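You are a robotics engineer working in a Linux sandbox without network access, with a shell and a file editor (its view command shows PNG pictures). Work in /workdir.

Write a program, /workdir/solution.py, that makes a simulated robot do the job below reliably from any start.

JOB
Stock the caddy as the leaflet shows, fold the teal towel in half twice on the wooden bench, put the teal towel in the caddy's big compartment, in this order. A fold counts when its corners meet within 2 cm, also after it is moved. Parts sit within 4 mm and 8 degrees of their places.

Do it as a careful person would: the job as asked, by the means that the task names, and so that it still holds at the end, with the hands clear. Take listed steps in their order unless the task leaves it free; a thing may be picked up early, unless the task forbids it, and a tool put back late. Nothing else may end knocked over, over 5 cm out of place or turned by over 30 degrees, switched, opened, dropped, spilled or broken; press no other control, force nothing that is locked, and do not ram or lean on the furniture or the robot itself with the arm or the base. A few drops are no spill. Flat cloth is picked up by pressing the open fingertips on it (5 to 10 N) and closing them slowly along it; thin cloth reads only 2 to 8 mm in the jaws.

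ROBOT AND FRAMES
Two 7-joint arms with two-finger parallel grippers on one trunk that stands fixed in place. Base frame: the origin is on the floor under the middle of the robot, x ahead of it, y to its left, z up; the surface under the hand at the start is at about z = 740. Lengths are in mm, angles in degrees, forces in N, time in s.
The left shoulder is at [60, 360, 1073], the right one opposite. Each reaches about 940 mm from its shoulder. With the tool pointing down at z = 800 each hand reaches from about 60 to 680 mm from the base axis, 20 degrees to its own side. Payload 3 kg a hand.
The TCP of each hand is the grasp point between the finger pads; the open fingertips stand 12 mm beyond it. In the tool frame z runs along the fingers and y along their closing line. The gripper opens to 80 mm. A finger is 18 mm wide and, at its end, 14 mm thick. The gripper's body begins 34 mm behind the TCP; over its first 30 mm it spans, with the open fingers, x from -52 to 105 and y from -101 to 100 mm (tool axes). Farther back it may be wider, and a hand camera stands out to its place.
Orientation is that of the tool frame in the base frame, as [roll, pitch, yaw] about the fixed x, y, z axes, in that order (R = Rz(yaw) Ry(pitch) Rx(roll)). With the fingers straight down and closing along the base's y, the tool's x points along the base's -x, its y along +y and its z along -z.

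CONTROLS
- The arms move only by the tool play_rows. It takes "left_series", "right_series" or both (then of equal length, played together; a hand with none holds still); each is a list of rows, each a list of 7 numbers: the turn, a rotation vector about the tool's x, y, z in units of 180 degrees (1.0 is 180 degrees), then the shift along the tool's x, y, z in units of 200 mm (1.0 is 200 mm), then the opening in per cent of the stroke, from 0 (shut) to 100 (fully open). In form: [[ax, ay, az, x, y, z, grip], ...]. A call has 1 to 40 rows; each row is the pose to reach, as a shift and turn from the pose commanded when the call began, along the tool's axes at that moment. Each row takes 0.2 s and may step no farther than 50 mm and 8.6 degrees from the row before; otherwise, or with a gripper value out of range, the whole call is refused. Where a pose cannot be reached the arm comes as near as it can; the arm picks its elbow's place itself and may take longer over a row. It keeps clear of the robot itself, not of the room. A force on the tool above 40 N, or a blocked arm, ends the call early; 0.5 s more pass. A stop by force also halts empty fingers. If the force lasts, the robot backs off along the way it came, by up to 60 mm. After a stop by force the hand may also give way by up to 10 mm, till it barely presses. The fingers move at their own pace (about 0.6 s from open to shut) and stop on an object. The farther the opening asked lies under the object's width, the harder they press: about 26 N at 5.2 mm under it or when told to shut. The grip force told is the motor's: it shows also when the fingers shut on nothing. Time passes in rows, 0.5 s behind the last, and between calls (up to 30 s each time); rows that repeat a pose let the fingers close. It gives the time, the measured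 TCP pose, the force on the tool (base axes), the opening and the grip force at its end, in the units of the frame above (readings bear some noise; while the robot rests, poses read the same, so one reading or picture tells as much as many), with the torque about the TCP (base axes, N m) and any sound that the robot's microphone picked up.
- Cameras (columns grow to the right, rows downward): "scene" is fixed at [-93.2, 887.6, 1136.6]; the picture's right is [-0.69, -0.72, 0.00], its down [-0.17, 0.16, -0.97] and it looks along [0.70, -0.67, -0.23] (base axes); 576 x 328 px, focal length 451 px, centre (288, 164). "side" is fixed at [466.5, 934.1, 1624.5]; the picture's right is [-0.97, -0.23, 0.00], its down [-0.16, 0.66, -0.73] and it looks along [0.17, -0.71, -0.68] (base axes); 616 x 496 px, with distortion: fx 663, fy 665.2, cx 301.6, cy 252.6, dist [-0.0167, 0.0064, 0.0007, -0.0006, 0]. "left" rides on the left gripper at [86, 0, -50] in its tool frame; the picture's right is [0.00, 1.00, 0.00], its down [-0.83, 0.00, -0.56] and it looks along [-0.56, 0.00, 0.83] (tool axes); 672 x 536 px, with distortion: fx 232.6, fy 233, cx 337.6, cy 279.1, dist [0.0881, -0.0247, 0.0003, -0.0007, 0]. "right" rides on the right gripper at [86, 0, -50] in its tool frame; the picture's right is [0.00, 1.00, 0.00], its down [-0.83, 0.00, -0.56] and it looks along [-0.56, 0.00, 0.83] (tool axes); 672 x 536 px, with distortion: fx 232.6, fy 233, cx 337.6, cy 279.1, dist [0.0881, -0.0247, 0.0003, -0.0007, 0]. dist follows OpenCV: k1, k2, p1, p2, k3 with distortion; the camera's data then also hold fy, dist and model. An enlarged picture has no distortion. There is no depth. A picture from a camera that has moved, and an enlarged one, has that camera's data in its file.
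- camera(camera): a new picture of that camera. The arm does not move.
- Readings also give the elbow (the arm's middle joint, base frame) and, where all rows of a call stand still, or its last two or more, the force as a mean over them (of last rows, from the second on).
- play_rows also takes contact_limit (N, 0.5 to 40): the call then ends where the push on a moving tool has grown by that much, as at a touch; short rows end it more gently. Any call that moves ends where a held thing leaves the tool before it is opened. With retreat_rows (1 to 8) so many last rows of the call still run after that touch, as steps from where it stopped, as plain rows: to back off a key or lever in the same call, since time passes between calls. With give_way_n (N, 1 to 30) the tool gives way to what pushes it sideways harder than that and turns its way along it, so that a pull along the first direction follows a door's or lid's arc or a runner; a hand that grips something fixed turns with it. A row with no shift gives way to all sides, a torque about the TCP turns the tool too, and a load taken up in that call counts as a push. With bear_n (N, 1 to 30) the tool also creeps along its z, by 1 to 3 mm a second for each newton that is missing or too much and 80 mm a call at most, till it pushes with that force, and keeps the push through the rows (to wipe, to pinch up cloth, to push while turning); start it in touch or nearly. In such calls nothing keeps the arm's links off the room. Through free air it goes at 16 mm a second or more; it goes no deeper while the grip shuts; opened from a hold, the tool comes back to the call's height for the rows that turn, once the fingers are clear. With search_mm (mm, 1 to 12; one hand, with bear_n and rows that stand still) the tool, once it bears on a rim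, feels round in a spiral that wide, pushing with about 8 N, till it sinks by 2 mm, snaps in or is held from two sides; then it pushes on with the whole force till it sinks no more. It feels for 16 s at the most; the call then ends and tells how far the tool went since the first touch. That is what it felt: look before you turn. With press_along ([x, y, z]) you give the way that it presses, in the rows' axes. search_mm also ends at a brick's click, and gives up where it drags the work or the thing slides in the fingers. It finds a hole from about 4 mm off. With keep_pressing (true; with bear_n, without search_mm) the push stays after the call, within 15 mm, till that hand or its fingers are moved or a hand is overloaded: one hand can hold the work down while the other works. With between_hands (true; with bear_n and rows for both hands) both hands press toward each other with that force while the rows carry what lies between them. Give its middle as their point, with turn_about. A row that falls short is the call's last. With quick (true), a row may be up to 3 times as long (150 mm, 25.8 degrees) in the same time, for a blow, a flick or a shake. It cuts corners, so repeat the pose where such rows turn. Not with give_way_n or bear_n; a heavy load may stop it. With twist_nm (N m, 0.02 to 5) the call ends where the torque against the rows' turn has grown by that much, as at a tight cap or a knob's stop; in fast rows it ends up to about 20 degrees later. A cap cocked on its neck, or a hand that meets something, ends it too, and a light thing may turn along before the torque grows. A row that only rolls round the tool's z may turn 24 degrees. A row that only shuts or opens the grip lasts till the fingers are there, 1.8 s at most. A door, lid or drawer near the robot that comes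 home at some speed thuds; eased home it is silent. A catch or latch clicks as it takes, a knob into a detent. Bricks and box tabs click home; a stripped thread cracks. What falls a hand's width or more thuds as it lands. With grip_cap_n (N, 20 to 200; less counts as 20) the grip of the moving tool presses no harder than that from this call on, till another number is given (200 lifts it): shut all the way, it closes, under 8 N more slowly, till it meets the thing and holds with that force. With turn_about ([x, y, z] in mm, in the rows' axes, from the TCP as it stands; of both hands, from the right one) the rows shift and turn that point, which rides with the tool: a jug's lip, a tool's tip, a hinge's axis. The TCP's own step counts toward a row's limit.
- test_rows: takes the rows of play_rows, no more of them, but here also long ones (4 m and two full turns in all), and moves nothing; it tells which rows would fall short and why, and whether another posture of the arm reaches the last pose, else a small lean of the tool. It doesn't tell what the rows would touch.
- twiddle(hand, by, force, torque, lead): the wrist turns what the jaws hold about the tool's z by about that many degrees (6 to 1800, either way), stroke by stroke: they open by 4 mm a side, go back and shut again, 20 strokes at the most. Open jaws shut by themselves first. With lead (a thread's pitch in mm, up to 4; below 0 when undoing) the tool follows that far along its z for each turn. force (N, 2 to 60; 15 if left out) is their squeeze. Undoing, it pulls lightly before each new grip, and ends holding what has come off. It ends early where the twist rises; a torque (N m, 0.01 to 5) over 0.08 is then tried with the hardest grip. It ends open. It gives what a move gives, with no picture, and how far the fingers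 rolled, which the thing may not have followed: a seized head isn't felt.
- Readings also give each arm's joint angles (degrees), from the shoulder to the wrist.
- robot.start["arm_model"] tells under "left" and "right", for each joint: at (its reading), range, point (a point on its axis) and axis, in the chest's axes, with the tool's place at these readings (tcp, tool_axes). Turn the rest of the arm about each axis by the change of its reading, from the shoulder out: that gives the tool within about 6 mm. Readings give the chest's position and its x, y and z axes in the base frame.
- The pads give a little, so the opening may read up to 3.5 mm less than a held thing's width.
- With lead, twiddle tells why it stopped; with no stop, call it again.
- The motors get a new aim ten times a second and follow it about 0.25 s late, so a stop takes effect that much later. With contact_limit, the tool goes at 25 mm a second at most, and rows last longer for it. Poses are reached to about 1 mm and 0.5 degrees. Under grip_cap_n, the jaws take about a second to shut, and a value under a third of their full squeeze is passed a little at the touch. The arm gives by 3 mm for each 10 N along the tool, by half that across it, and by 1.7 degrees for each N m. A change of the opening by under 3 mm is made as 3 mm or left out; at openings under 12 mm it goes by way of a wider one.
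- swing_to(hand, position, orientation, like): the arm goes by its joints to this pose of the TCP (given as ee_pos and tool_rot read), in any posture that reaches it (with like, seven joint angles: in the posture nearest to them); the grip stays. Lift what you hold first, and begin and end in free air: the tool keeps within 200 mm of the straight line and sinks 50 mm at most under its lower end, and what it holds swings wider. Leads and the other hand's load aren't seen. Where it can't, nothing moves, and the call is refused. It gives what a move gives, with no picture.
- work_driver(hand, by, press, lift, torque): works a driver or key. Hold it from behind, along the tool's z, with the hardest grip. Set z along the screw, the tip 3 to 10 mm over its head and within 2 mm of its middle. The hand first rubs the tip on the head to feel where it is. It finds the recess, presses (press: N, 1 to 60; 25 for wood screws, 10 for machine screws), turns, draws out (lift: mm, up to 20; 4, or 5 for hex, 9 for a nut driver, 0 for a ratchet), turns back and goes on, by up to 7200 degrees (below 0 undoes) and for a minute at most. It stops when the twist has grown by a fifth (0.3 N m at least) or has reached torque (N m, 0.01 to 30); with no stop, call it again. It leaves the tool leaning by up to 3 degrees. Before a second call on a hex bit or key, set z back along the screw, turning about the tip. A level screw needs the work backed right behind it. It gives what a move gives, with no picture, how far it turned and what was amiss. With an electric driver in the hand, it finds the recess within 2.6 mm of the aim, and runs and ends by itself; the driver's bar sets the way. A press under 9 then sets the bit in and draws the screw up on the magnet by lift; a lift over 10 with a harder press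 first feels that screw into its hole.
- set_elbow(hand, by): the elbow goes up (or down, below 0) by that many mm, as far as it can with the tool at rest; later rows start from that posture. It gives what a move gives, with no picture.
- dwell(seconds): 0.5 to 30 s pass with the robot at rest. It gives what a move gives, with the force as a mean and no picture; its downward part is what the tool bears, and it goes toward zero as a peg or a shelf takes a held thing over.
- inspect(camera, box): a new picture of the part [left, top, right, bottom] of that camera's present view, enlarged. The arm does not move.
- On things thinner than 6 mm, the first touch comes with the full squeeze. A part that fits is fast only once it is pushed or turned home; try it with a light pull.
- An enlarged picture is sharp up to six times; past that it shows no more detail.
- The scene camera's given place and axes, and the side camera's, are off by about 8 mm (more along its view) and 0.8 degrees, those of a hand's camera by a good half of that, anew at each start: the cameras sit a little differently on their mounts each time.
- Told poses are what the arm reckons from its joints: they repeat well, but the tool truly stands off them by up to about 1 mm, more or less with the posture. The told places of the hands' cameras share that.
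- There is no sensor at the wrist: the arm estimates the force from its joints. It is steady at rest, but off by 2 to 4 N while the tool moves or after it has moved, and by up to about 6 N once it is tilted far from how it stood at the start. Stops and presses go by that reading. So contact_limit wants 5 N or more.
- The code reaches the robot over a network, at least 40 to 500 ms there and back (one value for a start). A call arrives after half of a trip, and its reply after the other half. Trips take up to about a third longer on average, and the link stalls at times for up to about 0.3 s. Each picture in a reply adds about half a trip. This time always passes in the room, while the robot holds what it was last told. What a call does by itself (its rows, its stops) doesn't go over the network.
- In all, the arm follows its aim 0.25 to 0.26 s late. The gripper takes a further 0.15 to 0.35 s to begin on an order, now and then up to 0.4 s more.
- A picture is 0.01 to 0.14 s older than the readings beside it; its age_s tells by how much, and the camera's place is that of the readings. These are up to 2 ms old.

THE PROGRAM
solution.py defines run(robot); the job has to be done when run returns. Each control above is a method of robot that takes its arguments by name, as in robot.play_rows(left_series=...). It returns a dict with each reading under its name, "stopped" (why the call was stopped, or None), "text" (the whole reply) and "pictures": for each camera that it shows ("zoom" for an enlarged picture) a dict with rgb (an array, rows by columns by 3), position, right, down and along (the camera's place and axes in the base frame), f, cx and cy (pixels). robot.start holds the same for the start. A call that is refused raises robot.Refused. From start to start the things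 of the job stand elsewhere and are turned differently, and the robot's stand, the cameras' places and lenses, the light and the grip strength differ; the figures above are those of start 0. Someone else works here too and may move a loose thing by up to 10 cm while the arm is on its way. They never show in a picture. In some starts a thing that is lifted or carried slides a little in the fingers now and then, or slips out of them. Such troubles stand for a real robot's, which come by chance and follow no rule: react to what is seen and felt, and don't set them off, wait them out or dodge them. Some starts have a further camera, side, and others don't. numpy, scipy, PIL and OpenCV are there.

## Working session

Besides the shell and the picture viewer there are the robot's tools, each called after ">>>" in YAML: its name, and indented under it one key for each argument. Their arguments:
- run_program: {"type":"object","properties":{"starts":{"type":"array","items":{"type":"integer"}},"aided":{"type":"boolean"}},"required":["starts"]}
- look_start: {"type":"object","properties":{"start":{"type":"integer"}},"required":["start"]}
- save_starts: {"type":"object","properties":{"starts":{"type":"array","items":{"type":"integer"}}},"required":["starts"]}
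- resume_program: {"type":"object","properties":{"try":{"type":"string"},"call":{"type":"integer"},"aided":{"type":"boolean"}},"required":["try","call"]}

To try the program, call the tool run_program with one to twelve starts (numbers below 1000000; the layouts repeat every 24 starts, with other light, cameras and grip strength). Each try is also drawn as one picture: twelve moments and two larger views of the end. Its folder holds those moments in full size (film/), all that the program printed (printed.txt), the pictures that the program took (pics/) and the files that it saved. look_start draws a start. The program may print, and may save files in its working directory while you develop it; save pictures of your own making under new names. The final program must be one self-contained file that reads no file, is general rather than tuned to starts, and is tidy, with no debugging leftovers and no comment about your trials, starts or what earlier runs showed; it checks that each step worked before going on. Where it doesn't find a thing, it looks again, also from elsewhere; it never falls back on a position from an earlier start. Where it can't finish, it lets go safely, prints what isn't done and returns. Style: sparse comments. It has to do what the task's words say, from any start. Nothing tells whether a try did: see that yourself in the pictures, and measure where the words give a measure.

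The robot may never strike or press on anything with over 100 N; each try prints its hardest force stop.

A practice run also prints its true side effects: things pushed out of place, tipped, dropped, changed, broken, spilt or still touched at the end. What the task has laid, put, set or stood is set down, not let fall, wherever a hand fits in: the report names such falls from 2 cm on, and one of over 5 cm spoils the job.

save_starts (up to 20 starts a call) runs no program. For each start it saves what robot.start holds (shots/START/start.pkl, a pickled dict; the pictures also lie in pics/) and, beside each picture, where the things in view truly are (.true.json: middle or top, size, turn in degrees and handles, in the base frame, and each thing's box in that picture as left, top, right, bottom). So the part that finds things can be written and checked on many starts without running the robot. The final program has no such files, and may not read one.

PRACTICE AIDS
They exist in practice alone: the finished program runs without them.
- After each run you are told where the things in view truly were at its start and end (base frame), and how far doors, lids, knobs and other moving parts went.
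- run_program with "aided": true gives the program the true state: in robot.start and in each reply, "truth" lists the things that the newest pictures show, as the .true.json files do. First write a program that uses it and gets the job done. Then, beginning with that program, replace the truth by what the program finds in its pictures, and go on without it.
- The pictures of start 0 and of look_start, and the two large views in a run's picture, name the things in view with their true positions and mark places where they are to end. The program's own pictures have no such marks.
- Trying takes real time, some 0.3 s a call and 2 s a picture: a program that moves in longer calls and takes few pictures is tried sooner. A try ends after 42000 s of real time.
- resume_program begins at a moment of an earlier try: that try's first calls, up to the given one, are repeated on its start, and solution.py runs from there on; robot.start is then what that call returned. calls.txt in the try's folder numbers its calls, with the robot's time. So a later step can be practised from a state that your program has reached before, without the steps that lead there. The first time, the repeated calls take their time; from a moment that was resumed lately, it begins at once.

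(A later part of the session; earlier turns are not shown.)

```bash
cd /workdir; cat src/a_core.py src/b_hands.py src/e_room.py src/h_run.py
```

```text
"""Stock the caddy as its leaflet shows, fold the teal towel twice and put it into the caddy."""
from copy import copy
from dataclasses import dataclass, field, replace
from itertools import product, zip_longest

import cv2
import numpy as np
from scipy import ndimage
from scipy.optimize import least_squares
from scipy.spatial.transform import Rotation

LEFT, RIGHT = "left", "right"
SHOULDER = {LEFT: np.array([60.0, 360.0, 1073.0]), RIGHT: np.array([60.0, -360.0, 1073.0])}
BENCH_Z = 740.0
CLEAR_Z, ALOFT_Z = 960.0, 1030.0
OPEN = 80.0
UP = np.array([0.0, 0.0, 1.0])
CAMERA_AT = np.array([86.0, 0.0, -50.0])
CAMERA_LOOKS = np.array([-0.56, 0.0, 0.83])


class Failed(Exception):
    pass


def note(*words):
    pass


# ---------------------------------------------------------------- geometry

def unit(v):
    v = np.asarray(v, float)
    return v / max(np.linalg.norm(v), 1e-9)


def dist(a, b):
    return float(np.linalg.norm(np.asarray(a, float) - b))


def at(xy, z):
    return np.array([xy[0], xy[1], z], float)


def heading(v):
    return float(np.degrees(np.arctan2(v[1], v[0])))


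def toward(angle):
    return np.array([np.cos(np.radians(angle)), np.sin(np.radians(angle))])


def leftward(v):
    return np.array([-v[1], v[0]])


def wrap(angle):
    return (angle + 180.0) % 360.0 - 180.0


def about(axis, angle):
    return Rotation.from_euler(axis, angle, degrees=True).as_matrix()


def turn_between(a, b):
    return float(np.degrees(Rotation.from_matrix(a.T @ b).magnitude()))


def tool(yaw, tilt=0.0):
    """Fingers down, camera on the side away from `yaw`; a tilt swings the fingers toward `yaw`."""
    return about("z", yaw) @ about("y", -tilt) @ np.diag([-1.0, 1.0, -1.0])


# ---------------------------------------------------------------- pictures

class View:
    """A picture with its camera. `mount` corrects the camera's place and turn, in its own axes."""

    def __init__(self, picture, mount=None):
        self.rgb = np.ascontiguousarray(picture["rgb"][:, :, :3])
        self.told_at = np.array(picture["position"], float)
        axes = np.array([picture["right"], picture["down"], picture["along"]], float).T
        self.told_axes = Rotation.from_matrix(axes).as_matrix()
        self.f = np.array([picture["f"], picture.get("fy", picture["f"])], float)
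        self.c = np.array([picture["cx"], picture["cy"]], float) - 0.5
        self.lens = np.array(picture.get("dist", np.zeros(5)), float)
        self.clear, self.known_slopes = np.ones(self.rgb.shape[:2], np.uint8), {}
        self.remount(np.zeros(6) if mount is None else mount)

    def remount(self, mount):
        self.eye = self.told_at + self.told_axes @ mount[:3]
        self.axes = self.told_axes @ Rotation.from_rotvec(mount[3:], degrees=True).as_matrix()

    def balance(self, gains):
        """Takes out a colour cast; what is blown out stays so."""
        rgb = self.rgb.astype(np.float32)
        self.rgb = np.clip(np.maximum(rgb * gains, 3 * rgb - 510) + 0.5, 0, 255).astype(np.uint8)
        return self

    def seen_from(self, pose):
        """The same picture, with the camera's place told in the tool's axes."""
        view = copy(self)
        view.eye, view.axes = (self.eye - pose.p) @ pose.R, pose.R.T @ self.axes
        return view

    def project(self, points):
        q = (np.asarray(points, float) - self.eye) @ self.axes
        depth = np.maximum(q[..., 2], 1e-3)
        x, y = q[..., 0] / depth, q[..., 1] / depth
        r2 = np.minimum(x * x + y * y, 4.0)
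        k1, k2, p1, p2, k3 = self.lens
        gain = 1 + r2 * (k1 + r2 * (k2 + r2 * k3))
        u = x * gain + 2 * p1 * x * y + p2 * (r2 + 2 * x * x)
        v = y * gain + p1 * (r2 + 2 * y * y) + 2 * p2 * x * y
        return np.stack([u, v], -1) * self.f + self.c

    def shows(self, points, margin=3):
        uv = self.project(points)
        ahead = (np.asarray(points) - self.eye) @ self.axes[:, 2] > 10
        return ahead & ((uv > margin) & (uv < np.array(self.rgb.shape[1::-1]) - margin)).all(-1)

    def rays(self, pixels):
        pixels = np.asarray(pixels, float)
        k = np.array([[self.f[0], 0, self.c[0]], [0, self.f[1], self.c[1]], [0, 0, 1]])
        xy = cv2.undistortPoints(pixels.reshape(-1, 1, 2), k, self.lens).reshape(-1, 2)
        d = np.column_stack([xy, np.ones(len(xy))]) @ self.axes.T
        return (d / np.linalg.norm(d, axis=1, keepdims=True)).reshape(pixels.shape[:-1] + (3,))

    def slopes(self, blur):
        blur = round(blur, 1)
        if blur not in self.known_slopes:
            soft = cv2.GaussianBlur(self.rgb.astype(np.float32), (0, 0), blur)
            self.known_slopes[blur] = [cv2.Sobel(soft, cv2.CV_32F, k, 1 - k, scale=0.125) * self.clear[..., None] for k in (1, 0)]
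        return self.known_slopes[blur]

    def cover(self, points):
        """Leaves the edges within these points' outline out of account."""
        self.known_slopes = {}
        cv2.fillConvexPoly(self.clear, cv2.convexHull(np.clip(self.project(points), -5000, 5000).astype(np.int32)), 0)

    def sample(self, image, points):
        uv = self.project(points).astype(np.float32)
        return cv2.remap(image, uv[..., 0], uv[..., 1], cv2.INTER_LINEAR, borderValue=0)


class Plan:
    """A grid on the bench: rows run along x, columns along y."""

    def __init__(self, low, high, pitch=1.0):
        self.low, self.pitch = np.array(low, float), pitch
        self.xy = np.stack(np.meshgrid(np.arange(low[0], high[0], pitch), np.arange(low[1], high[1], pitch),
                                       indexing="ij"), -1)

    def draw(self, view, image, z):
        return view.sample(image, np.dstack([self.xy, np.full(self.xy.shape[:2], z)]))

    def outline(self, mask):
        contours, _ = cv2.findContours(mask.astype(np.uint8), cv2.RETR_EXTERNAL, cv2.CHAIN_APPROX_NONE)
        if not contours:
            return None
        line = max(contours, key=cv2.contourArea)[:, 0, ::-1] * self.pitch + self.low
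        return line if cv2.contourArea(line.astype(np.float32), True) > 0 else line[::-1]


def tealness(rgb):
    """Above 0.5 where the picture shows the towel."""
    r, g, b = cv2.split(cv2.GaussianBlur(rgb.astype(np.float32), (0, 0), 0.7))
    green = (g - r) / (g + r + 12)
    blue = (b - g) / (b + g + 12)
    return np.clip(np.minimum(green / 0.24, np.minimum((0.17 - blue) / 0.12, (blue + 0.26) / 0.16)), 0, 1)


# ---------------------------------------------------------------- moving

class To:
    """A waypoint; what is left out stays as it was. The grip is the opening in mm."""

    def __init__(self, p=None, R=None, grip=None):
        self.p, self.R, self.grip = None if p is None else np.array(p, float), R, grip

    def after(self, last):
        return To(*(old if new is None else new for new, old in
                    ((self.p, last.p), (self.R, last.R), (self.grip, last.grip))))


TOOL = To(np.zeros(3), np.eye(3))
PARKED = {LEFT: To((400, 560, 1050), tool(0)), RIGHT: To((400, -560, 1050), tool(0))}
PARKED_POSTURE = {LEFT: [-20, 0, 0, 130, 0, 60, -20], RIGHT: [20, 0, 0, 130, 0, 60, 20]}
SHORT = "out of reach"
FINGER_GREY = np.array([1.015, 1.005, 0.98])


def between(a, b, share):
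    turn = Rotation.from_matrix(a.R.T @ b.R).as_rotvec() * share
    return To(a.p + (b.p - a.p) * share, a.R @ Rotation.from_rotvec(turn).as_matrix(), b.grip)


def wrist(hand, p, R):
    """Where the wrist stands when it is as near to the shoulder as this pose allows."""
    axis = R[:, 2]
    flange = p - 207 * axis
    back = SHOULDER[hand] - flange
    return flange + 88 * unit(back - axis * (back @ axis))


def slack(hand, p, R):
    """How much farther the arm could stretch."""
    return 712 - dist(wrist(hand, np.asarray(p, float), R), SHOULDER[hand])


def posture(hand, p, R):
    """The easiest posture of the arm at a pose: its room to the joints' ends and to full stretch, and its wrist's place."""
    roll = np.repeat(np.arange(-208, 119, 2.0), 2)
    out = -np.column_stack(toward(roll if hand == LEFT else -roll)) @ R[:, :2].T
    joint = p - 207 * R[:, 2] - 88 * out
    span = np.linalg.norm(joint - SHOULDER[hand], axis=1)
    line = (joint - SHOULDER[hand]) / span[:, None]
    a, b = line @ R[:, 2], (line * out).sum(1)
    with np.errstate(invalid="ignore"):
        cone = np.arccos((392.8 ** 2 + span ** 2 - 326.6 ** 2) / (2 * 392.8 * span)) + 0.2116
        bend = np.arctan2(b, a) + np.resize([1, -1], len(roll)) * np.arccos(np.cos(cone) / np.hypot(a, b))
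        forearm = np.outer(np.cos(bend), R[:, 2]) + np.sin(bend)[:, None] * out
        hinge = np.cross(line, forearm) / np.sin(cone)[:, None]
        twist = np.degrees(np.arccos((hinge * np.cross(out, R[:, 2])).sum(1).clip(-1, 1)))
        swing = np.degrees(np.arccos(((hinge * np.cross(UP, line)).sum(1) / np.hypot(*line.T[:2])).clip(-1, 1)))
    room = np.minimum.reduce([160 - twist, wrap(np.degrees(bend)) + 20, roll + 205, 115 - roll, 60 - swing, 716 - span])
    ease = np.nan_to_num(np.minimum(0.6 * room, 14) - swing / 15 - twist / 120, nan=-99)
    return ease.max(), joint[ease.argmax()]


def bearing(hand, p):
    return heading(p[:2] - SHOULDER[hand][:2])


def yaw_and_tilt(hand, p, R):
    """The angles of `tool` for this pose, the yaw taken within the turn that the wrist has."""
    middle = bearing(hand, p) + (-45 if hand == LEFT else 45)
    yaw = middle + wrap(heading(R[:, 1]) - 90 - middle)
    return np.array([yaw, np.degrees(np.arctan2(R[:2, 2] @ toward(yaw), -R[2, 2]))])


def route(hand, start, end, height):
    """Waypoints that go up to a clear height, over (drawn in where the arm would be too short) and down.

    The hand turns while it leans least, which keeps the wrist from folding over."""
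    a, b = (at(w.p, max(w.p[2], height)) for w in (start, end))
    first, last = (yaw_and_tilt(hand, w.p, w.R) for w in (start, end))
    spare = min(slack(hand, a, start.R), slack(hand, b, end.R))
    path = [To(a, start.R)] * int(a[2] > start.p[2] + 1)
    count = int(max(dist(a, b) / 120, np.abs(last - first).max() / 22)) + 1
    for share in np.arange(1, count) / count:
        yawed = share ** 0.5 if abs(last[1]) > abs(first[1]) else 1 - (1 - share) ** 0.5
        p, R = a + (b - a) * share, tool(*first + (last - first) * (yawed, share))
        while slack(hand, p, R) < min(spare + 120 * min(share, 1 - share), 40):
            p = p - at(toward(bearing(hand, p)), 0) * 4
        path.append(To(p, R))
    return path + [To(b, end.R, end.grip)] + [end] * int(b[2] > end.p[2] + 1)


def viewpoint(hand, target, far, turn=0.0, tilt=-10.0, lowest=CLEAR_Z):
    """A pose whose camera looks at the target, more aslant where the arm is too short."""
    for lean in np.arange(tilt, 40, 5) if abs(turn) < 120 else np.arange(tilt, -56, -5):
        R = tool(bearing(hand, target) + turn, lean)
        p = target - R @ (far * CAMERA_LOOKS + CAMERA_AT)
        p = p + R @ CAMERA_LOOKS * min(0, (lowest - p[2]) / (R[2] @ CAMERA_LOOKS))
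        if slack(hand, p, R) > 25:
            break
    return To(p, R)


class Hands:
    def __init__(self, robot):
        self.robot = robot
        self.read = robot.start if "t" in robot.start else robot.dwell(seconds=0.5)
        self.grip = {h: min(self.width(h), OPEN) if self.width(h) > 12 else 0.0 for h in SHOULDER}
        self.sunk = {h: np.zeros(3) for h in SHOULDER}
        self.mount, self.gains = {h: np.zeros(6) for h in SHOULDER}, {}

    def p(self, hand):
        return np.array(self.read[hand + "_ee_pos"], float)

    def R(self, hand):
        return about("xyz", self.read[hand + "_tool_rot"])

    def width(self, hand):
        return float(self.read[hand + "_width"])

    def now(self, hand):
        return To(self.p(hand) + self.sunk[hand], self.R(hand), self.grip[hand])

    def look(self, hand):
        """A picture from the hand's camera. The grey fingers in its first one tell the camera's colour cast."""
        view = View(self.robot.camera(camera=hand)["pictures"][hand], self.mount[hand])
        if hand not in self.gains:
            spots = [(11, side * (self.width(hand) / 2 + y), z)
                     for side, y, z in product((1, -1), (12, 14, 16), range(-30, -19, 2))]
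            grey = np.median(view.seen_from(self.now(hand)).sample(view.rgb, np.array([spots]))[0], axis=0) + 1
            self.gains[hand] = np.clip(FINGER_GREY * grey.mean() / grey, 0.8, 1.25)
        return view.balance(self.gains[hand])

    def steps(self, paths, step, turn):
        last = {h: self.now(h) for h in paths}
        steps = {h: [] for h in paths}
        for k in range(max(map(len, paths.values()))):
            aim = {h: (path[k] if k < len(path) else To()).after(last[h]) for h, path in paths.items()}
            n = max(max(dist(aim[h].p, last[h].p) / step, turn_between(aim[h].R, last[h].R) / turn) for h in paths)
            n = max(int(np.ceil(n)), 1)
            for h in paths:
                steps[h] += [between(last[h], aim[h], i / n) for i in range(1, n + 1)]
            last = aim
        return steps

    def rows(self, hand, steps):
        now = self.now(hand)
        return [[float(v) for v in (*Rotation.from_matrix(now.R.T @ s.R).as_rotvec() / np.pi,
                                    *now.R.T @ (s.p - now.p) / 200, s.grip * 100 / OPEN)] for s in steps]

    def move(self, paths, step=42.0, turn=7.5, **options):
        """Plays the hands' waypoints side by side; returns why the move was stopped, or None."""
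        steps = self.steps(paths, step, turn)
        total = len(next(iter(steps.values())))
        for first in range(0, total, 38):
            part = {h: s[first:first + 38] for h, s in steps.items()}
            series = {h + "_series": self.rows(h, s) for h, s in part.items()}
            self.read = self.robot.play_rows(**series, **options)
            for h, s in part.items():
                self.grip[h] = s[-1].grip
                way = self.R(h) @ options.get("press_along", UP)
                self.sunk[h] = way * 0.33 * options.get("bear_n", 0)
            if self.read["stopped"]:
                note("stopped", self.read["stopped"])
                return self.read["stopped"]
            if any(dist(self.p(h), s[-1].p) > 8 or turn_between(self.R(h), s[-1].R) > 5 for h, s in part.items()):
                if not options or first + 38 < total:
                    note("short", *[(h, s[-1].p, self.p(h), self.read[h + "_joint angles"]) for h, s in part.items()][0])
                    return SHORT
        return None

    def can(self, hand, path):
        last, steps = self.now(hand), []
        for waypoint in path:
            last = waypoint.after(last)
            steps.append(last)
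        rows = np.array(self.rows(hand, steps))
        for before, turn in zip(rows[:, :3], rows[1:, :3]):
            # past half a turn, the rotation vectors have to run on without a jump
            turn[:] = min(turn, turn - 2 * unit(turn), key=lambda way: dist(way, before))
        try:
            reply = self.robot.test_rows(**{hand + "_series": rows.tolist()})["text"]
        except self.robot.Refused:
            return False
        if "every row" not in reply: note("test", reply[:120])
        return "every row is in reach" in reply

    def go(self, hand, *path, **options):
        return self.move({hand: list(path)}, **options)

    def travel(self, hand, end, height=CLEAR_Z):
        """Goes over everything to a pose; an arm that is wound up or gets stuck starts afresh from its parking place."""
        if self.wound_up(hand) or self.go(hand, *route(hand, self.now(hand), end, height)):
            self.park(hand)
            stop = self.go(hand, *route(hand, self.now(hand), end, height))
            if stop and dist(self.p(hand), end.p) > 40:
                raise Failed(f"the {hand} hand could not go on ({stop})")

    def wound_up(self, hand):
        angles = np.abs(self.read[hand + "_joint angles"])
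        return max(angles[0], angles[2]) > 140

    def rise(self, hand, z, **options):
        if self.p(hand)[2] < z:
            return self.go(hand, To(at(self.p(hand), z)), **options)

    def set_grip(self, hand, grip):
        self.go(hand, *[To(grip=grip)] * 3)
        return self.width(hand)

    def swing(self, hand, pose, like):
        """Goes by the joints, high over the bench, into the posture nearest to `like`."""
        self.rise(hand, ALOFT_Z)
        angles = Rotation.from_matrix(pose.R).as_euler("xyz", degrees=True)
        self.read = self.robot.swing_to(hand=hand, position=pose.p.tolist(), orientation=angles.tolist(), like=like)
        self.sunk[hand] = np.zeros(3)
        note("swing", hand, self.read[hand + "_joint angles"], self.read["stopped"])
        if self.read["stopped"]:
            raise Failed(f"the {hand} hand met something on its way")

    def park(self, hand):
        self.swing(hand, PARKED[hand], PARKED_POSTURE[hand])


# ---------------------------------------------------------------- room for the hand

# middle and half size of the boxes that make up the hand, in the tool's axes
HAND_BOXES = np.array([(0, 0, -73, 25, 101, 37), (-40, 0, -66, 12, 18, 19), (91, 0, -66, 18, 18, 18),
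                       (50, 0, -85, 30, 8, 16), (0, 0, -200, 44, 44, 90), (0, 65, -130, 35, 30, 20)], float)
FINGER_BOXES = np.array([(0, 7, 3, 9, 7, 9), (0, 10, -12, 10, 8, 6), (0, 14, -27, 12, 9, 9)], float)
CUBE = np.array([(x, y, z) for x in (-1, 1) for y in (-1, 1) for z in (-1, 1)])
FINGERTIP, AMPLE = 12.0, 14.0


def finger_boxes(opening):
    finger = FINGER_BOXES + (0, opening / 2, 0, 0, 0, 0)
    return np.vstack([finger, finger * (1, -1, 1, 1, 1, 1)])


def clearance(hand, p, R, joint, opening, cloud):
    """How near the hand, and the forearm that ends at `joint`, come to these points or to the bench."""
    boxes = np.vstack([HAND_BOXES, finger_boxes(opening)])
    beyond = np.abs(((cloud - p) @ R)[:, None] - boxes[:, :3]) - boxes[:, 3:]
    hand_gap = (np.linalg.norm(np.maximum(beyond, 0), axis=2) + np.minimum(beyond.max(2), 0)).min()
    bench_gap = (p[2] + HAND_BOXES[:, :3] @ R[2] - HAND_BOXES[:, 3:] @ np.abs(R[2])).min() - FLOOR_Z - 3
    arm = unit(SHOULDER[hand] - joint)
    nearest = joint + np.outer(np.clip((cloud - joint) @ arm, 0, 400), arm)
    return min(hand_gap, bench_gap, np.linalg.norm(cloud - nearest, axis=1).min() - 65, joint[2] - 65 - FLOOR_Z)


def backing(R):
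    """A hand that comes from the side backs off before it rises."""
    return -32 * R[:, 2] * (R[2, 2] > -0.55)


def merit(hand, p, R, opening, cloud):
    """The lesser of room and ease, up to what is ample; below 0 where the pose won't do."""
    ease, joint = posture(hand, p, R)
    if ease < -3:
        return -99.0
    shifts = [share * backing(R) for share in (0, 0.5, 1)] if backing(R).any() else [0]
    return min(ease, AMPLE - 2, *[clearance(hand, p + s, R, joint + s, opening, cloud) for s in shifts]) + ease / 7


def poses_at(hand, part, tilt, cloud, grip, raised, least):
    """The hand's poses, tilted so much from a part's axis, that hold it as `grip` tells (in the tool's axes).

    They come with their merits, the best first, and are raised where the fingertips need the room."""
    point, opening = part.point(grip.kind.held_at), grip.kind.opening
    near = cloud[np.linalg.norm(cloud - point, axis=1) < np.where(cloud[:, 2] > 800, 450, 240)]
    near = near if len(near) else cloud
    if part.upright:
        frame = about("z", bearing(hand, point))
    else:
        frame = about("z", heading(part.axis)) @ about("y", np.degrees(np.arccos(part.axis[2])))
    floor, rated = np.clip(part.lowest(), BENCH_Z, FLOOR_Z) + 1, []
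    for spin in range(0, 360, 9):
        R = frame @ tool(spin, tilt)
        p = point - R @ grip.point(grip.kind.held_at)
        lift = max(raised, floor - p[2] + np.abs(R[2]) @ (9, opening / 2 + 12, FINGERTIP))
        p = p + lift * UP
        if R[2, 2] < -0.35 and abs(R[2, 1]) < 0.4 and lift < 10.5 and slack(hand, p, R) > -15:
            score = merit(hand, p, R, opening, near)
            twist = (yaw_and_tilt(hand, p, R)[0] - bearing(hand, p) + (45 if hand == LEFT else -45)) / 100
            if score > least:
                strain = twist ** 4 * (1 if R[2, 2] < -0.9 else 0.3) + 25 * abs(R[2, 1]) * (not part.upright)
                rated.append((score - strain, To(p, R)))
    return sorted(rated, key=lambda r: -r[0])


def touching(hand, tip, opening, cloud):
    """The best pose that has the fingertips at a point, or None."""
    found = []
    for yaw, tilt in product(range(0, 360, 15), (0, 15, -15, 30, -30, 40, -40)):
        R = tool(yaw, tilt)
        p = tip + abs(tilt) / 7 * UP - FINGERTIP * R[:, 2]
        twist = (yaw_and_tilt(hand, p, R)[0] - bearing(hand, p)) / 60
        found.append((min(merit(hand, p, R, opening, cloud), 8) - abs(tilt) / 8 - abs(twist), To(p, R)))
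    score, pose = max(found, key=lambda f: f[0])
    return pose if score > -2 else None


class Room:
    """What is known to stand on the bench."""

    def __init__(self, corner, caddy):
        self.corner, self.caddy, self.parts = corner, caddy, {}
        self.leaflet = np.array([at(caddy.xy + (205 + 0.58 * z, y), BENCH_Z + z)
                                 for z in range(0, 270, 24) for y in range(-216, 217, 24)])
        self.plan = Plan(corner + 5, (caddy.xy[0] + 260, corner[1] + 1235), 3.0)
        self.stocked, self.loose_corners = [], 0.0
        self.in_reach_at, self.pulled = np.full(2, np.inf), 0.0

    def seated(self, colour):
        return Part(colour, at(self.caddy.socket(colour), FLOOR_Z))

    def is_seated(self, part):
        return part.upright and dist(part.foot, self.seated(part.colour).foot) < 6

    def cloud(self, without=None):
        sockets = [arc(self.caddy.socket(c), SOCKETS[c][4])[::3] for c in SOCKETS]
        parts = [self.seated(c) if c in self.stocked else self.parts[c] for c in {*self.parts, *self.stocked} - {without}]
        return np.vstack([self.leaflet, *self.caddy.walls(), *sockets, *[part.cloud() for part in parts]])


# ---------------------------------------------------------------- the job

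def stand_down(hands, room):
    """Sets down whatever a hand still holds, and lifts both hands clear."""
    for hand in SHOULDER:
        if room is not None and hands.grip[hand] == 0 and hands.width(hand) > 0.8:
            over_bench = np.maximum(hands.p(hand)[:2], room.corner + 60)
            hands.go(hand, To(at(over_bench, hands.p(hand)[2])), step=20)
            hands.go(hand, To(at(over_bench, BENCH_Z + 20)), step=5, contact_limit=7)
            hands.set_grip(hand, min(hands.width(hand) + 16, OPEN))
        hands.rise(hand, 1000, step=25)


def run(robot):
    hands, room = Hands(robot), None
    steps = [("the caddy is not stocked", stock_caddy), ("the towel does not lie folded in the big compartment", put_towel_away)]
    try:
        room = get_bearings(hands)
        while steps:
            steps[0][1](hands, room)
            steps.pop(0)
        print("Done: the caddy is stocked, and the towel lies folded in its big compartment.")
    except Exception as reason:
        note(__import__("traceback").format_exc())
        print(f"Not done: {'; '.join(text for text, _ in steps)} ({reason}).")
    try:
        stand_down(hands, room)
    except robot.Refused as reason:
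        print(f"The hands could not be lifted clear ({reason}).")
```

```bash
cd /workdir; cat src/f_stock.py
```

```text
# ---------------------------------------------------------------- stocking

LEAFLET_STEPS = (("red", "yellow", "green"), ("blue", "orange"), ("purple", "pink"))
OVER_ALL_Z = 912.0
OTHER = {LEFT: RIGHT, RIGHT: LEFT}


def tilts_for(part, goal):
    if not goal.upright:
        return 62, 90, -90, 110, -110, 130, -130
    if part.kind == BRUSH:
        return (62,)
    return (0, 15, -15, 30, -30, 42, -42, 52, -52) + (62, -62) * (not part.upright)


def in_tool(part, tilt):
    """A part as it lies in the jaws, where this tilt of the hand stands it upright."""
    axis = tool(0, tilt)[2]
    return Part(part.colour, -part.kind.held_at * axis, axis, part.kind)


def carrying_height(part):
    return OVER_ALL_Z + KINDS[part.colour].held_at


def placings(hand, room, grip, goal):
    """Poses from which to let go of a part (`grip`, in the tool's axes) at its goal, the best first."""
    cloud, tilt, found = room.cloud(goal.colour), np.degrees(np.arctan2(-grip.axis[0], -grip.axis[2])), []
    for early in (0, 5, 10):
        poses = poses_at(hand, goal, tilt, cloud, grip, early, -2)
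        found += [(score - early / 4 - abs(tilt) / 40, pose) for score, pose in poses]
        if poses and poses[0][0] > AMPLE - 4:
            break
    return sorted(found, key=lambda f: -f[0])


def graspings(hand, room, part, tilt):
    raised = 3.5 * (part.kind == BRUSH or part.kind == BOTTLE and part.upright)
    return poses_at(hand, part, tilt, room.cloud(part.colour), in_tool(part, tilt), raised, -5)


def stocking_order(caddy):
    """The leaflet's steps; within a step, the farthest socket first."""
    return [c for step in LEAFLET_STEPS for c in sorted(step, key=lambda c: -dist(caddy.socket(c), SHOULDER[LEFT]))]


def outlook(room, caddy):
    """The merit of the hardest placing if the caddy stood there."""
    trial, worst = Room(room.corner, room.caddy), AMPLE
    trial.caddy, trial.parts, trial.stocked = caddy, room.parts, list(room.stocked)
    for colour in (c for c in stocking_order(caddy) if c not in room.stocked):
        best, goal = -9.0, trial.seated(colour)
        hands = (LEFT,) if KINDS[colour] == BRUSH else (LEFT, RIGHT)
        for hand, tilt in [(h, t) for h in hands for t in tilts_for(room.parts[colour], goal)]:
            if best < min(worst, 6):
                best = max([best] + [score for score, _ in placings(hand, trial, in_tool(goal, tilt), goal)[:1]])
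        worst = min(worst, best)
        trial.stocked.append(colour)
    return worst


def leeway(pose):
    return [To(pose.p - 8 * UP), To(pose.p + backing(pose.R)), To(pose.p + 60 * UP)]


def transfer(hands, room, hand, part, goal, failed=(), to_beat=-99):
    """The merit and the grasp of the best way to a goal that the arm can go, or None."""
    options = []
    for tilt in tilts_for(part, goal):
        grasps = [(g, 6 * sum(h == hand and turn_between(w.R, grasp.R) < 28 and dist(w.p, grasp.p) < 22 for h, w in failed), grasp)
                  for g, grasp in graspings(hand, room, part, tilt)]
        grasps.sort(key=lambda g: g[1] - g[0])
        places = placings(hand, room, in_tool(part, tilt), goal) if grasps else []
        options += [(min(g + 2, p, 10) + (g + p) / 20 - abs(tilt) / 15 - doubt, min(g + 2, p) - doubt, grasp, place)
                    for g, doubt, grasp in grasps[:6:2] for p, place in places[:14] if min(g + 2, p) - doubt > to_beat]
    if options:
        make_way(hands, hand)
    height, refused = carrying_height(part), []
    for _, score, grasp, place in sorted(options, key=lambda o: -o[0]):
        if len(refused) > 25:
            break
        if grasp in refused or place in refused:
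            continue
        there = route(hand, hands.now(hand), grasp, height)
        if not hands.can(hand, there):
            refused.append(grasp)
        elif not hands.can(hand, there + route(hand, grasp, place, height) + leeway(place)):
            refused.append(place)
        else:
            note("transfer", hand, part.colour, score, "refused", len(refused), "grasp", grasp.p, yaw_and_tilt(hand, grasp.p, grasp.R), grasp.R[2, 1] * 57, "place", place.p, yaw_and_tilt(hand, place.p, place.R))
            return score, grasp
    return None


def make_way(hands, hand):
    other = OTHER[hand]
    if dist(hands.p(other), PARKED[other].p) > 30:
        hands.travel(other, PARKED[other], 1020)


def find_caddy(hands, hand, near):
    for far, turn, tilt in ((330, 0, -15), (400, 30, 0), (400, -30, 0)):
        hands.travel(hand, viewpoint(hand, at(near, WALL_Z), far, turn, tilt, 1020), 1020)
        view = hands.look(hand)
        caddy = spot_caddy(view)
        if caddy is not None:
            caddy, clarity = caddy.fitted(view)
            if clarity > 1.5:
                return caddy
    raise Failed("the caddy is not to be seen")


def find_parts(hands, room, wanted):
    """Looks over the bench for these parts, and notes all loose ones on the way; returns those not found."""
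    make_way(hands, LEFT)
    missing = set(wanted)
    for offset, turn in (((70, 310), 0), ((90, 420), -30), ((40, 250), 40), ((0, 20), 0), ((-90, 170), -40), ((0, -230), 0)):
        hands.travel(LEFT, viewpoint(LEFT, at(room.caddy.xy + offset, 760), 350, turn, -15, 1000), 1000)
        hands.set_grip(LEFT, OPEN)
        view = hands.look(LEFT)
        for colour in set(KINDS) - set(room.stocked):
            score, part = spot_part(view, colour, room.caddy, room.plan)
            if score > (3.1 if KINDS[colour] == BRUSH else 2.5):
                room.parts[colour] = part
                missing.discard(colour)
        if not missing:
            break
    return missing


def look_round(hands, place):
    """Views of a place from four sides."""
    hand = min(SHOULDER, key=lambda h: dist(SHOULDER[h][:2], place) - 60 * (h == LEFT))
    make_way(hands, hand)
    views = []
    for turn, tilt in ((60, -10), (0, -15), (-60, -10), (-180, -25)):
        pose = viewpoint(hand, at(place, 760), 300, turn * (1 if hand == LEFT else -1), tilt, 975)
        if posture(hand, pose.p, pose.R)[0] > 0:
            hands.travel(hand, To(pose.p, pose.R, OPEN), 975)
            views.append(hands.look(hand))
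    return views


def search(hands, room, colour, near):
    """Finds a part however it lies: near a place, else in its socket or elsewhere on the bench."""
    areas = ((0, 0), (60, 300), (-130, 150), (-60, -250), (40, 540))
    for place in [near[:2]] + [room.caddy.xy + offset for offset in areas]:
        for _ in range(2):
            place = np.minimum(place, (900, 700))
            score, part = locate(look_round(hands, place), colour, room.caddy, place)
            note("located", colour, "from", place, "at", part.foot, part.axis * 10, score * 10)
            if score > 2.25 and dist(part.point(50)[:2], place) < 110:
                return part
            if score < 2.05:
                break
            place = part.point(50)[:2]
    raise Failed(f"the {colour} {KINDS[colour].name} is not to be found")


def pick(hands, hand, part, grasp):
    """Closes the fingers on a part; returns it as held, or None."""
    kind = part.kind
    hands.travel(hand, To(grasp.p + 80 * UP, grasp.R, kind.opening), carrying_height(part))
    view = hands.look(hand)
    seen, clarity = part.settled(view, 2.0)
    if dist(seen.foot, part.foot) > 6:
        seen, clarity = seen.settled(view, 2.0)
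    note("before grasp", seen.foot, seen.foot - part.foot, "clarity", clarity * 10, "like", seen.likeness(view) * 10)
    moved = dist(seen.point(kind.held_at), part.point(kind.held_at))
    if moved > 18 or clarity < 1.35 or seen.likeness(view) < (0.25 if clarity > 1.7 else 0.4):
        return None
    p = grasp.p + seen.point(kind.held_at) - part.point(kind.held_at)
    R = grasp.R if part.upright else about("z", heading(seen.axis) - heading(part.axis)) @ grasp.R
    up = unit(UP - R[:, 1] * R[2, 1])
    hands.go(hand, To(p + 32 * up, R), step=25)
    centring = [To(p + 6 * up), *[To(grip=kind.width + 1)] * 3] * (kind == BRUSH)
    hands.go(hand, *centring, To(p), step=10, contact_limit=8)
    if hands.p(hand)[2] < p[2] + 9 and -3 < hands.set_grip(hand, 0) - kind.width < 1.4:
        note("holds", hands.width(hand), hands.p(hand) - p)
        return Held(seen, hands.look(hand), hands.now(hand), hands.width(hand))
    note("MISSED", hands.width(hand), hands.p(hand) - p)
    let_go(hands, hand, kind)
    return None


def let_go(hands, hand, kind):
    hands.set_grip(hand, kind.opening)
    now = hands.now(hand)
    hands.go(hand, To(now.p + backing(now.R) * (now.R[2, 0] < 0)), step=12)
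    hands.go(hand, To(hands.p(hand) + 70 * UP), step=20)


def holding(hands, hand, kind):
    return hands.width(hand) > min(kind.width, 16) - 5


def hover(hands, room, hand, part, goal, height, shunned=()):
    """Brings the held part to a height over its goal; returns how early it is to be let go, or None."""
    now = hands.now(hand)
    near = dist(part.foot[:2], goal.foot[:2]) < 45 and part.axis @ goal.axis > 0.85 and part.foot[2] > goal.foot[2] + height - 12
    options = [(score - near * turn_between(now.R, pose.R) / 9, pose)
               for score, pose in placings(hand, room, part.carried(now, TOOL), goal)
               if all(turn_between(pose.R, R) > 12 for R in shunned)]
    for _, place in sorted(options, key=lambda o: -o[0])[:12]:
        lowered = part.carried(now, place).foot[2] - goal.foot[2]
        end = To(place.p + (height - lowered) * UP, place.R)
        short = near and turn_between(now.R, place.R) < 25
        path = [end] if short else route(hand, now, end, carrying_height(part))
        if hands.can(hand, path + leeway(place)):
            note("hover", yaw_and_tilt(hand, place.p, place.R), "early", lowered, "merit", _)
            return None if hands.go(hand, *path, step=15 if short else 36) else lowered
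    return None


def lower(hands, hand, part, mouth, depth):
    """Lowers the held part's foot through a mouth; returns how deep it got and whether it met anything."""
    p = hands.p(hand) + mouth - part.foot
    hands.go(hand, To(p + 10 * UP), step=10)
    met = hands.go(hand, To(p - depth * UP), step=5, contact_limit=7)
    note("sunk", p[2] - hands.p(hand)[2], "of", depth, hands.read[hand + "_ft_force"], hands.read[hand + "_joint angles"])
    return p[2] - hands.p(hand)[2], met


def sighted_socket(view, room, part):
    """The caddy, the mouth of a held part's socket, and how clearly they are seen. Seen end on, the part hides its socket."""
    if part.end_on(view.eye):
        view.cover(part.cloud())
        caddy, clarity = room.caddy.fitted(view)
        return caddy, caddy.socket(part.colour), clarity
    caddy = room.caddy.fitted(view)[0]
    return caddy, *caddy.aim(view, part.colour, room.stocked)


def put_in(hands, room, hand, held):
    """Lowers the held part into its socket; tells whether it is in."""
    colour, kind = held.part.colour, held.part.kind
    depth = SOCKETS[colour][2] - FLOOR_Z
    part, early, shunned, nudges = held.part.carried(TOOL, hands.now(hand)), None, [], [0, 0, 3, -3]
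    for _ in range(8):
        if early is None:
            early = hover(hands, room, hand, part, room.seated(colour), depth + 28, shunned)
        if early is None or not nudges or not holding(hands, hand, kind):
            return False
        view, now = hands.look(hand), hands.now(hand)
        part = held.follow(view)
        caddy, mouth, sure = sighted_socket(view, room, part)
        note("caddy", caddy.xy - room.caddy.xy, caddy.yaw - room.caddy.yaw, "aim", mouth - caddy.socket(colour), sure * 10, "miss", mouth - part.foot)
        if sure < 1.8:
            room.caddy, early = find_caddy(hands, hand, room.caddy.xy), None
            part = part.carried(now, hands.now(hand))
            continue
        room.caddy = caddy
        if part.axis[2] < np.cos(np.radians(3)):
            early = hover(hands, room, hand, part, room.seated(colour), depth + 28, shunned)
            part = part.carried(now, hands.now(hand))
            if early is None:
                return False
        mouth = at(mouth + nudges.pop(0) * np.cross(hands.R(hand)[:, 1], UP), FLOOR_Z + depth)
        sunk, met = lower(hands, hand, part, mouth, depth - early - 1)
        if sunk > max(depth - 19, 5.5) and holding(hands, hand, kind):
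            part = held.follow(hands.look(hand), sunk)
            note("verify", part.point(sunk) - mouth)
            if dist(part.point(sunk)[:2], mouth[:2]) < 9:
                return True
        now = hands.now(hand)
        part = held.part.carried(TOOL, now)
        hands.go(hand, To(now.p + (sunk + 28) * UP), step=10)
        if not met and sunk < depth - early - 4:
            shunned.append(now.R)
            part, early = part.carried(now, hands.now(hand)), None
    return False


def put_down(hands, room, hand, held, goal):
    """Stands or lays the held part on a level place; tells whether it got there."""
    part = held.part.carried(TOOL, hands.now(hand))
    for height in (45, 35):
        if hover(hands, room, hand, part, goal, height) is None or not holding(hands, hand, part.kind):
            return False
        now = hands.now(hand)
        part = held.follow(hands.look(hand))
        if part.axis @ goal.axis > np.cos(np.radians(4)):
            break
    lower(hands, hand, part.carried(now, hands.now(hand)), goal.foot, 4)
    return True


def in_place(hands, hand, room, colour):
    """Whether a part is seen to stand in its socket, from one of several sides."""
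    for turn, tilt in ((0, -15), (60, -10), (-60, -10)):
        hands.travel(hand, viewpoint(hand, room.caddy.socket(colour), 270, turn, tilt), OVER_ALL_Z + 60)
        view = hands.look(hand)
        room.caddy = room.caddy.fitted(view)[0]
        seated = room.seated(colour)
        seen, clarity = seated.settled(view, 1.0)
        note("in place?", colour, seen.foot - seated.foot, clarity * 10, seen.likeness(view) * 10)
        if seen.likeness(view) > 0.25 and dist(seen.foot, seated.foot) < (9 if seen.kind == BRUSH else 4):
            return True
    return False


def stops_for(room, part):
    """Ways for a part to wait in the big compartment till it is taken anew: standing, or else lying."""
    spots = [room.caddy.point(u, v, FLOOR_Z) for u in (-80, -35, 10) for v in (-75, -28, 15)]
    if part.kind != BRUSH:
        yield Part(part.colour, min(spots, key=lambda p: max(dist(p, shoulder) for shoulder in SHOULDER.values())))
    if not part.upright:
        middle = at(room.caddy.compartment(), FLOOR_Z + max(radius for _, radius in part.kind.profile))
        for angle in (0, 45, -45, 90, -90, 180, 135, -135):
            axis = at(toward(angle), 0)
            yield Part(part.colour, middle - part.kind.sides[-1][2] / 2 * axis, axis)


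def choose_move(hands, room, part, failed):
    """The next move: the part with its hold, the hand (None if no move is possible), the grasp, and any stop on the way."""
    goal, best, to_beat = room.seated(part.colour), (part, None, None, None), -9
    for hand in SHOULDER:
        direct = transfer(hands, room, hand, part, goal, failed, to_beat)
        if direct is not None:
            best, to_beat = (part, hand, direct[1], None), direct[0] + 2
        if to_beat >= (4 if part.upright else 0):
            return best
    demands = [least for least in (4, 0, -4) if least > to_beat + 1] + [to_beat]
    for least, held, stop, hand in product(demands, part.holds(), stops_for(room, part), SHOULDER):
        relay = transfer(hands, room, hand, held, stop, failed, least)
        if relay is not None and any(transfer(hands, room, h, stop, goal, (), max(to_beat, 0)) for h in (OTHER[hand], hand)):
            return held, hand, relay[1], stop
    return best


def put_back(hands, hand, part, grasp):
    kind = part.kind
    if not hands.go(hand, *route(hand, hands.now(hand), To(grasp.p + 25 * UP, grasp.R), carrying_height(part)), step=30):
        hands.go(hand, To(grasp.p + 4 * UP * (kind == BRUSH)), step=5, contact_limit=6)
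        let_go(hands, hand, kind)
    elif holding(hands, hand, kind):
        raise Failed(f"the {kind.name} can't be put back")


def carry(hands, room, part, hand, grasp, stop):
    """Takes a part to a stop or to its socket; tells whether it got there."""
    make_way(hands, hand)
    held = pick(hands, hand, part, grasp)
    if held is None:
        return False
    grasp = hands.now(hand)
    if put_in(hands, room, hand, held) if stop is None else put_down(hands, room, hand, held, stop):
        let_go(hands, hand, part.kind)
        return stop is not None or in_place(hands, hand, room, part.colour)
    if holding(hands, hand, part.kind):
        put_back(hands, hand, part, grasp)
    return False


def graspable(room, part):
    return any(score > 2 for held, hand, tilt in product(part.holds(), SHOULDER, (62, 90, -90, -62))
               for score, _ in graspings(hand, room, held, tilt)[:1])


def roll(hands, room, part):
    """Rolls a lying part away from the wall beside it, under the closed fingertips; tells whether a hand could."""
    radius, low, high = part.kind.sides[0]
    top, across = part.point((low + high) / 2) + radius * UP, unit(np.cross(UP, part.axis))
    walls = np.vstack(room.caddy.walls())
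    gaps = {side: np.linalg.norm(walls - top - 12 * side * across, axis=1).min() for side in (1, -1)}
    way = max(gaps, key=gaps.get) * across
    for hand in SHOULDER if min(gaps.values()) < 80 else ():
        pose = touching(hand, top - radius / 3 * way, 0, room.cloud(part.colour))
        note("roll", hand, top, way * 10, pose and yaw_and_tilt(hand, pose.p, pose.R))
        make_way(hands, hand)
        if pose is not None and hands.can(hand, route(hand, hands.now(hand), pose, CLEAR_Z) + [To(pose.p + 36 * way)]):
            hands.travel(hand, To(pose.p + 40 * UP, pose.R, 0))
            hands.go(hand, To(pose.p + 5 * UP), step=12)
            press = dict(bear_n=6, press_along=[float(v) for v in -pose.R[2]])
            hands.go(hand, *[To()] * 7, **press)
            hands.go(hand, To(), To(hands.now(hand).p + 36 * way), step=3, **press)
            hands.rise(hand, 850, step=15)
            return True
    return False


def roll_free(hands, room, colour):
    """Makes room for the fingers round a part that has come to lie along a wall."""
    for _ in range(5):
        part = room.parts[colour]
        if abs(part.axis[2]) > 0.2 or graspable(room, part) or not roll(hands, room, part):
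            return
        room.parts[colour] = search(hands, room, colour, part.point(30))


def slide_caddy(hands, room, pull):
    """Takes the caddy by a wall and slides it so far toward the robot, provided that it still stands where it did."""
    caddy = room.caddy
    holds = [(caddy.point(-143.7, v, 766), 90) for v in (-80, -28, 25)] + [(caddy.point(u, -133.6, 766), 0) for u in (-90, -35, 20)]
    holds += [(caddy.point(73.6, -28, 766), 90)]
    poses = [To(p, tool(caddy.yaw + way + flip, tilt), 18)
             for p, way in holds for flip in (0, 180) for tilt in (0, 15, -15, -30, -42)]
    cloud = room.cloud()
    make_way(hands, LEFT)
    for pose in sorted(poses, key=lambda w: -merit(LEFT, w.p, w.R, 18, cloud) - 2 * -w.R[2, 2])[:16]:
        end = To(pose.p - (pull, 0, 0))
        if merit(LEFT, pose.p, pose.R, 18, cloud) > 0 and hands.can(LEFT, route(LEFT, hands.now(LEFT), pose, CLEAR_Z) + [end]):
            hands.travel(LEFT, To(pose.p + 60 * UP, pose.R, 18))
            seen, clarity = caddy.fitted(hands.look(LEFT))
            if clarity > 1.5 and dist(seen.xy, caddy.xy) < 4 and not hands.go(LEFT, pose, step=10, contact_limit=8):
                hands.set_grip(LEFT, 0)
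                hands.go(LEFT, end, To(), step=6)
                hands.set_grip(LEFT, 18)
                room.pulled += pose.p[0] - hands.p(LEFT)[0]
            hands.go(LEFT, To(hands.p(LEFT) + 60 * UP), step=15)
            break
    room.caddy = find_caddy(hands, LEFT, caddy.xy)


def draw_caddy_near(hands, room):
    """Pulls the caddy toward the robot, no farther than need be, where its far sockets are out of reach."""
    for _ in range(3):
        caddy, outlooks = room.caddy, {}
        if dist(caddy.xy, room.in_reach_at) < 15:
            return
        to_edge = np.vstack(caddy.walls())[:, 0].min() - room.corner[0]
        for pull in (0, 20, 36, 60, 85, 110):
            if pull < 50 or pull < to_edge and max(outlooks.values()) < 1:
                outlooks[pull] = outlook(room, Caddy(caddy.xy - (pull, 0), caddy.yaw))
        pull = min(p for p, score in outlooks.items() if score > min(max(outlooks.values()) - 1, 3))
        note("outlooks", list(outlooks.values()), "pull", pull, "caddy", caddy.xy, "pulled", room.pulled)
        room.in_reach_at = caddy.xy - (pull, 0)
        if pull:
            slide_caddy(hands, room, pull)


def seat(hands, room, colour):
    """Moves a part till it stands in its socket; after a mishap it is sought afresh."""
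    failed, blocked = [], 0
    for _ in range(10):
        draw_caddy_near(hands, room)
        roll_free(hands, room, colour)
        part, hand, grasp, stop = choose_move(hands, room, room.parts[colour], failed)
        blocked += hand is None
        if blocked > 2:
            break
        if hand is not None and carry(hands, room, part, hand, grasp, stop):
            if stop is None or stop.upright:
                room.parts[colour] = stop or room.seated(colour)
            else:
                room.parts[colour] = search(hands, room, colour, stop.point(50))
        else:
            near = part.foot if hand is None else hands.p(hand)
            for arm in SHOULDER if hand is None else ():
                hands.park(arm)
            make_way(hands, LEFT)
            room.caddy = find_caddy(hands, LEFT, room.caddy.xy)
            find_parts(hands, room, [])
            room.parts[colour] = search(hands, room, colour, near)
            if hand is not None and dist(room.parts[colour].foot, part.foot) < 15:
                failed.append((hand, grasp))
        if room.is_seated(room.parts[colour]):
            room.stocked.append(colour)
            return note("STOCKED", colour)
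    raise Failed(f"the {colour} {KINDS[colour].name} is not in its socket")


def stock_caddy(hands, room):
    for colour in find_parts(hands, room, KINDS):
        room.parts[colour] = search(hands, room, colour, room.caddy.xy + (60, 300))
    draw_caddy_near(hands, room)
    for colour in stocking_order(room.caddy):
        seat(hands, room, colour)
    # a caddy that had to be pulled far goes back toward its place
    for _ in range(3):
        if room.pulled > 42:
            slide_caddy(hands, room, 25 - room.pulled)


def find_bench(hands):
    for p, tilt in (((560, -380, 1080), -10), ((600, -460, 1060), -20), ((500, -430, 1100), 0)):
        hands.travel(RIGHT, To(p, tool(0, tilt)), 1020)
        view = hands.look(RIGHT)
        for warmth in (0.08, 0.14, 0.04):
            corner = bench_corner(view, warmth)
            if corner is not None:
                return corner
    raise Failed("the bench's corner is not to be seen")


def get_bearings(hands):
    """Finds the bench and the caddy, and trues both hand cameras on the caddy's sockets."""
    hands.move({RIGHT: [To((560, -380, 1080), tool(0, -10), OPEN)], LEFT: [To((600, 170, 1090), tool(0), OPEN)]})
    caddy = spot_caddy(hands.look(LEFT)) or find_caddy(hands, LEFT, (740, 50))
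    for hand in (RIGHT, LEFT):
        make_way(hands, hand)
        for _ in range(3):
            views = []
            for turn, tilt, far in ((-55, -10, 280), (0, -15, 260), (55, -10, 280), (0, 15, 400)):
                hands.travel(hand, viewpoint(hand, caddy.point(15, 25, WALL_Z), far, turn, tilt))
                views.append(hands.look(hand))
            hands.mount[hand], seen, miss = find_mount(views, caddy)
            note("mount", hands.mount[hand], miss * 100)
            if miss < 0.6:
                caddy = seen
                break
            hands.mount[hand] = np.zeros(6)
            caddy = find_caddy(hands, hand, caddy.xy)
        else:
            raise Failed("the caddy's sockets are not clearly seen")
    make_way(hands, RIGHT)
    return Room(find_bench(hands), caddy)
```

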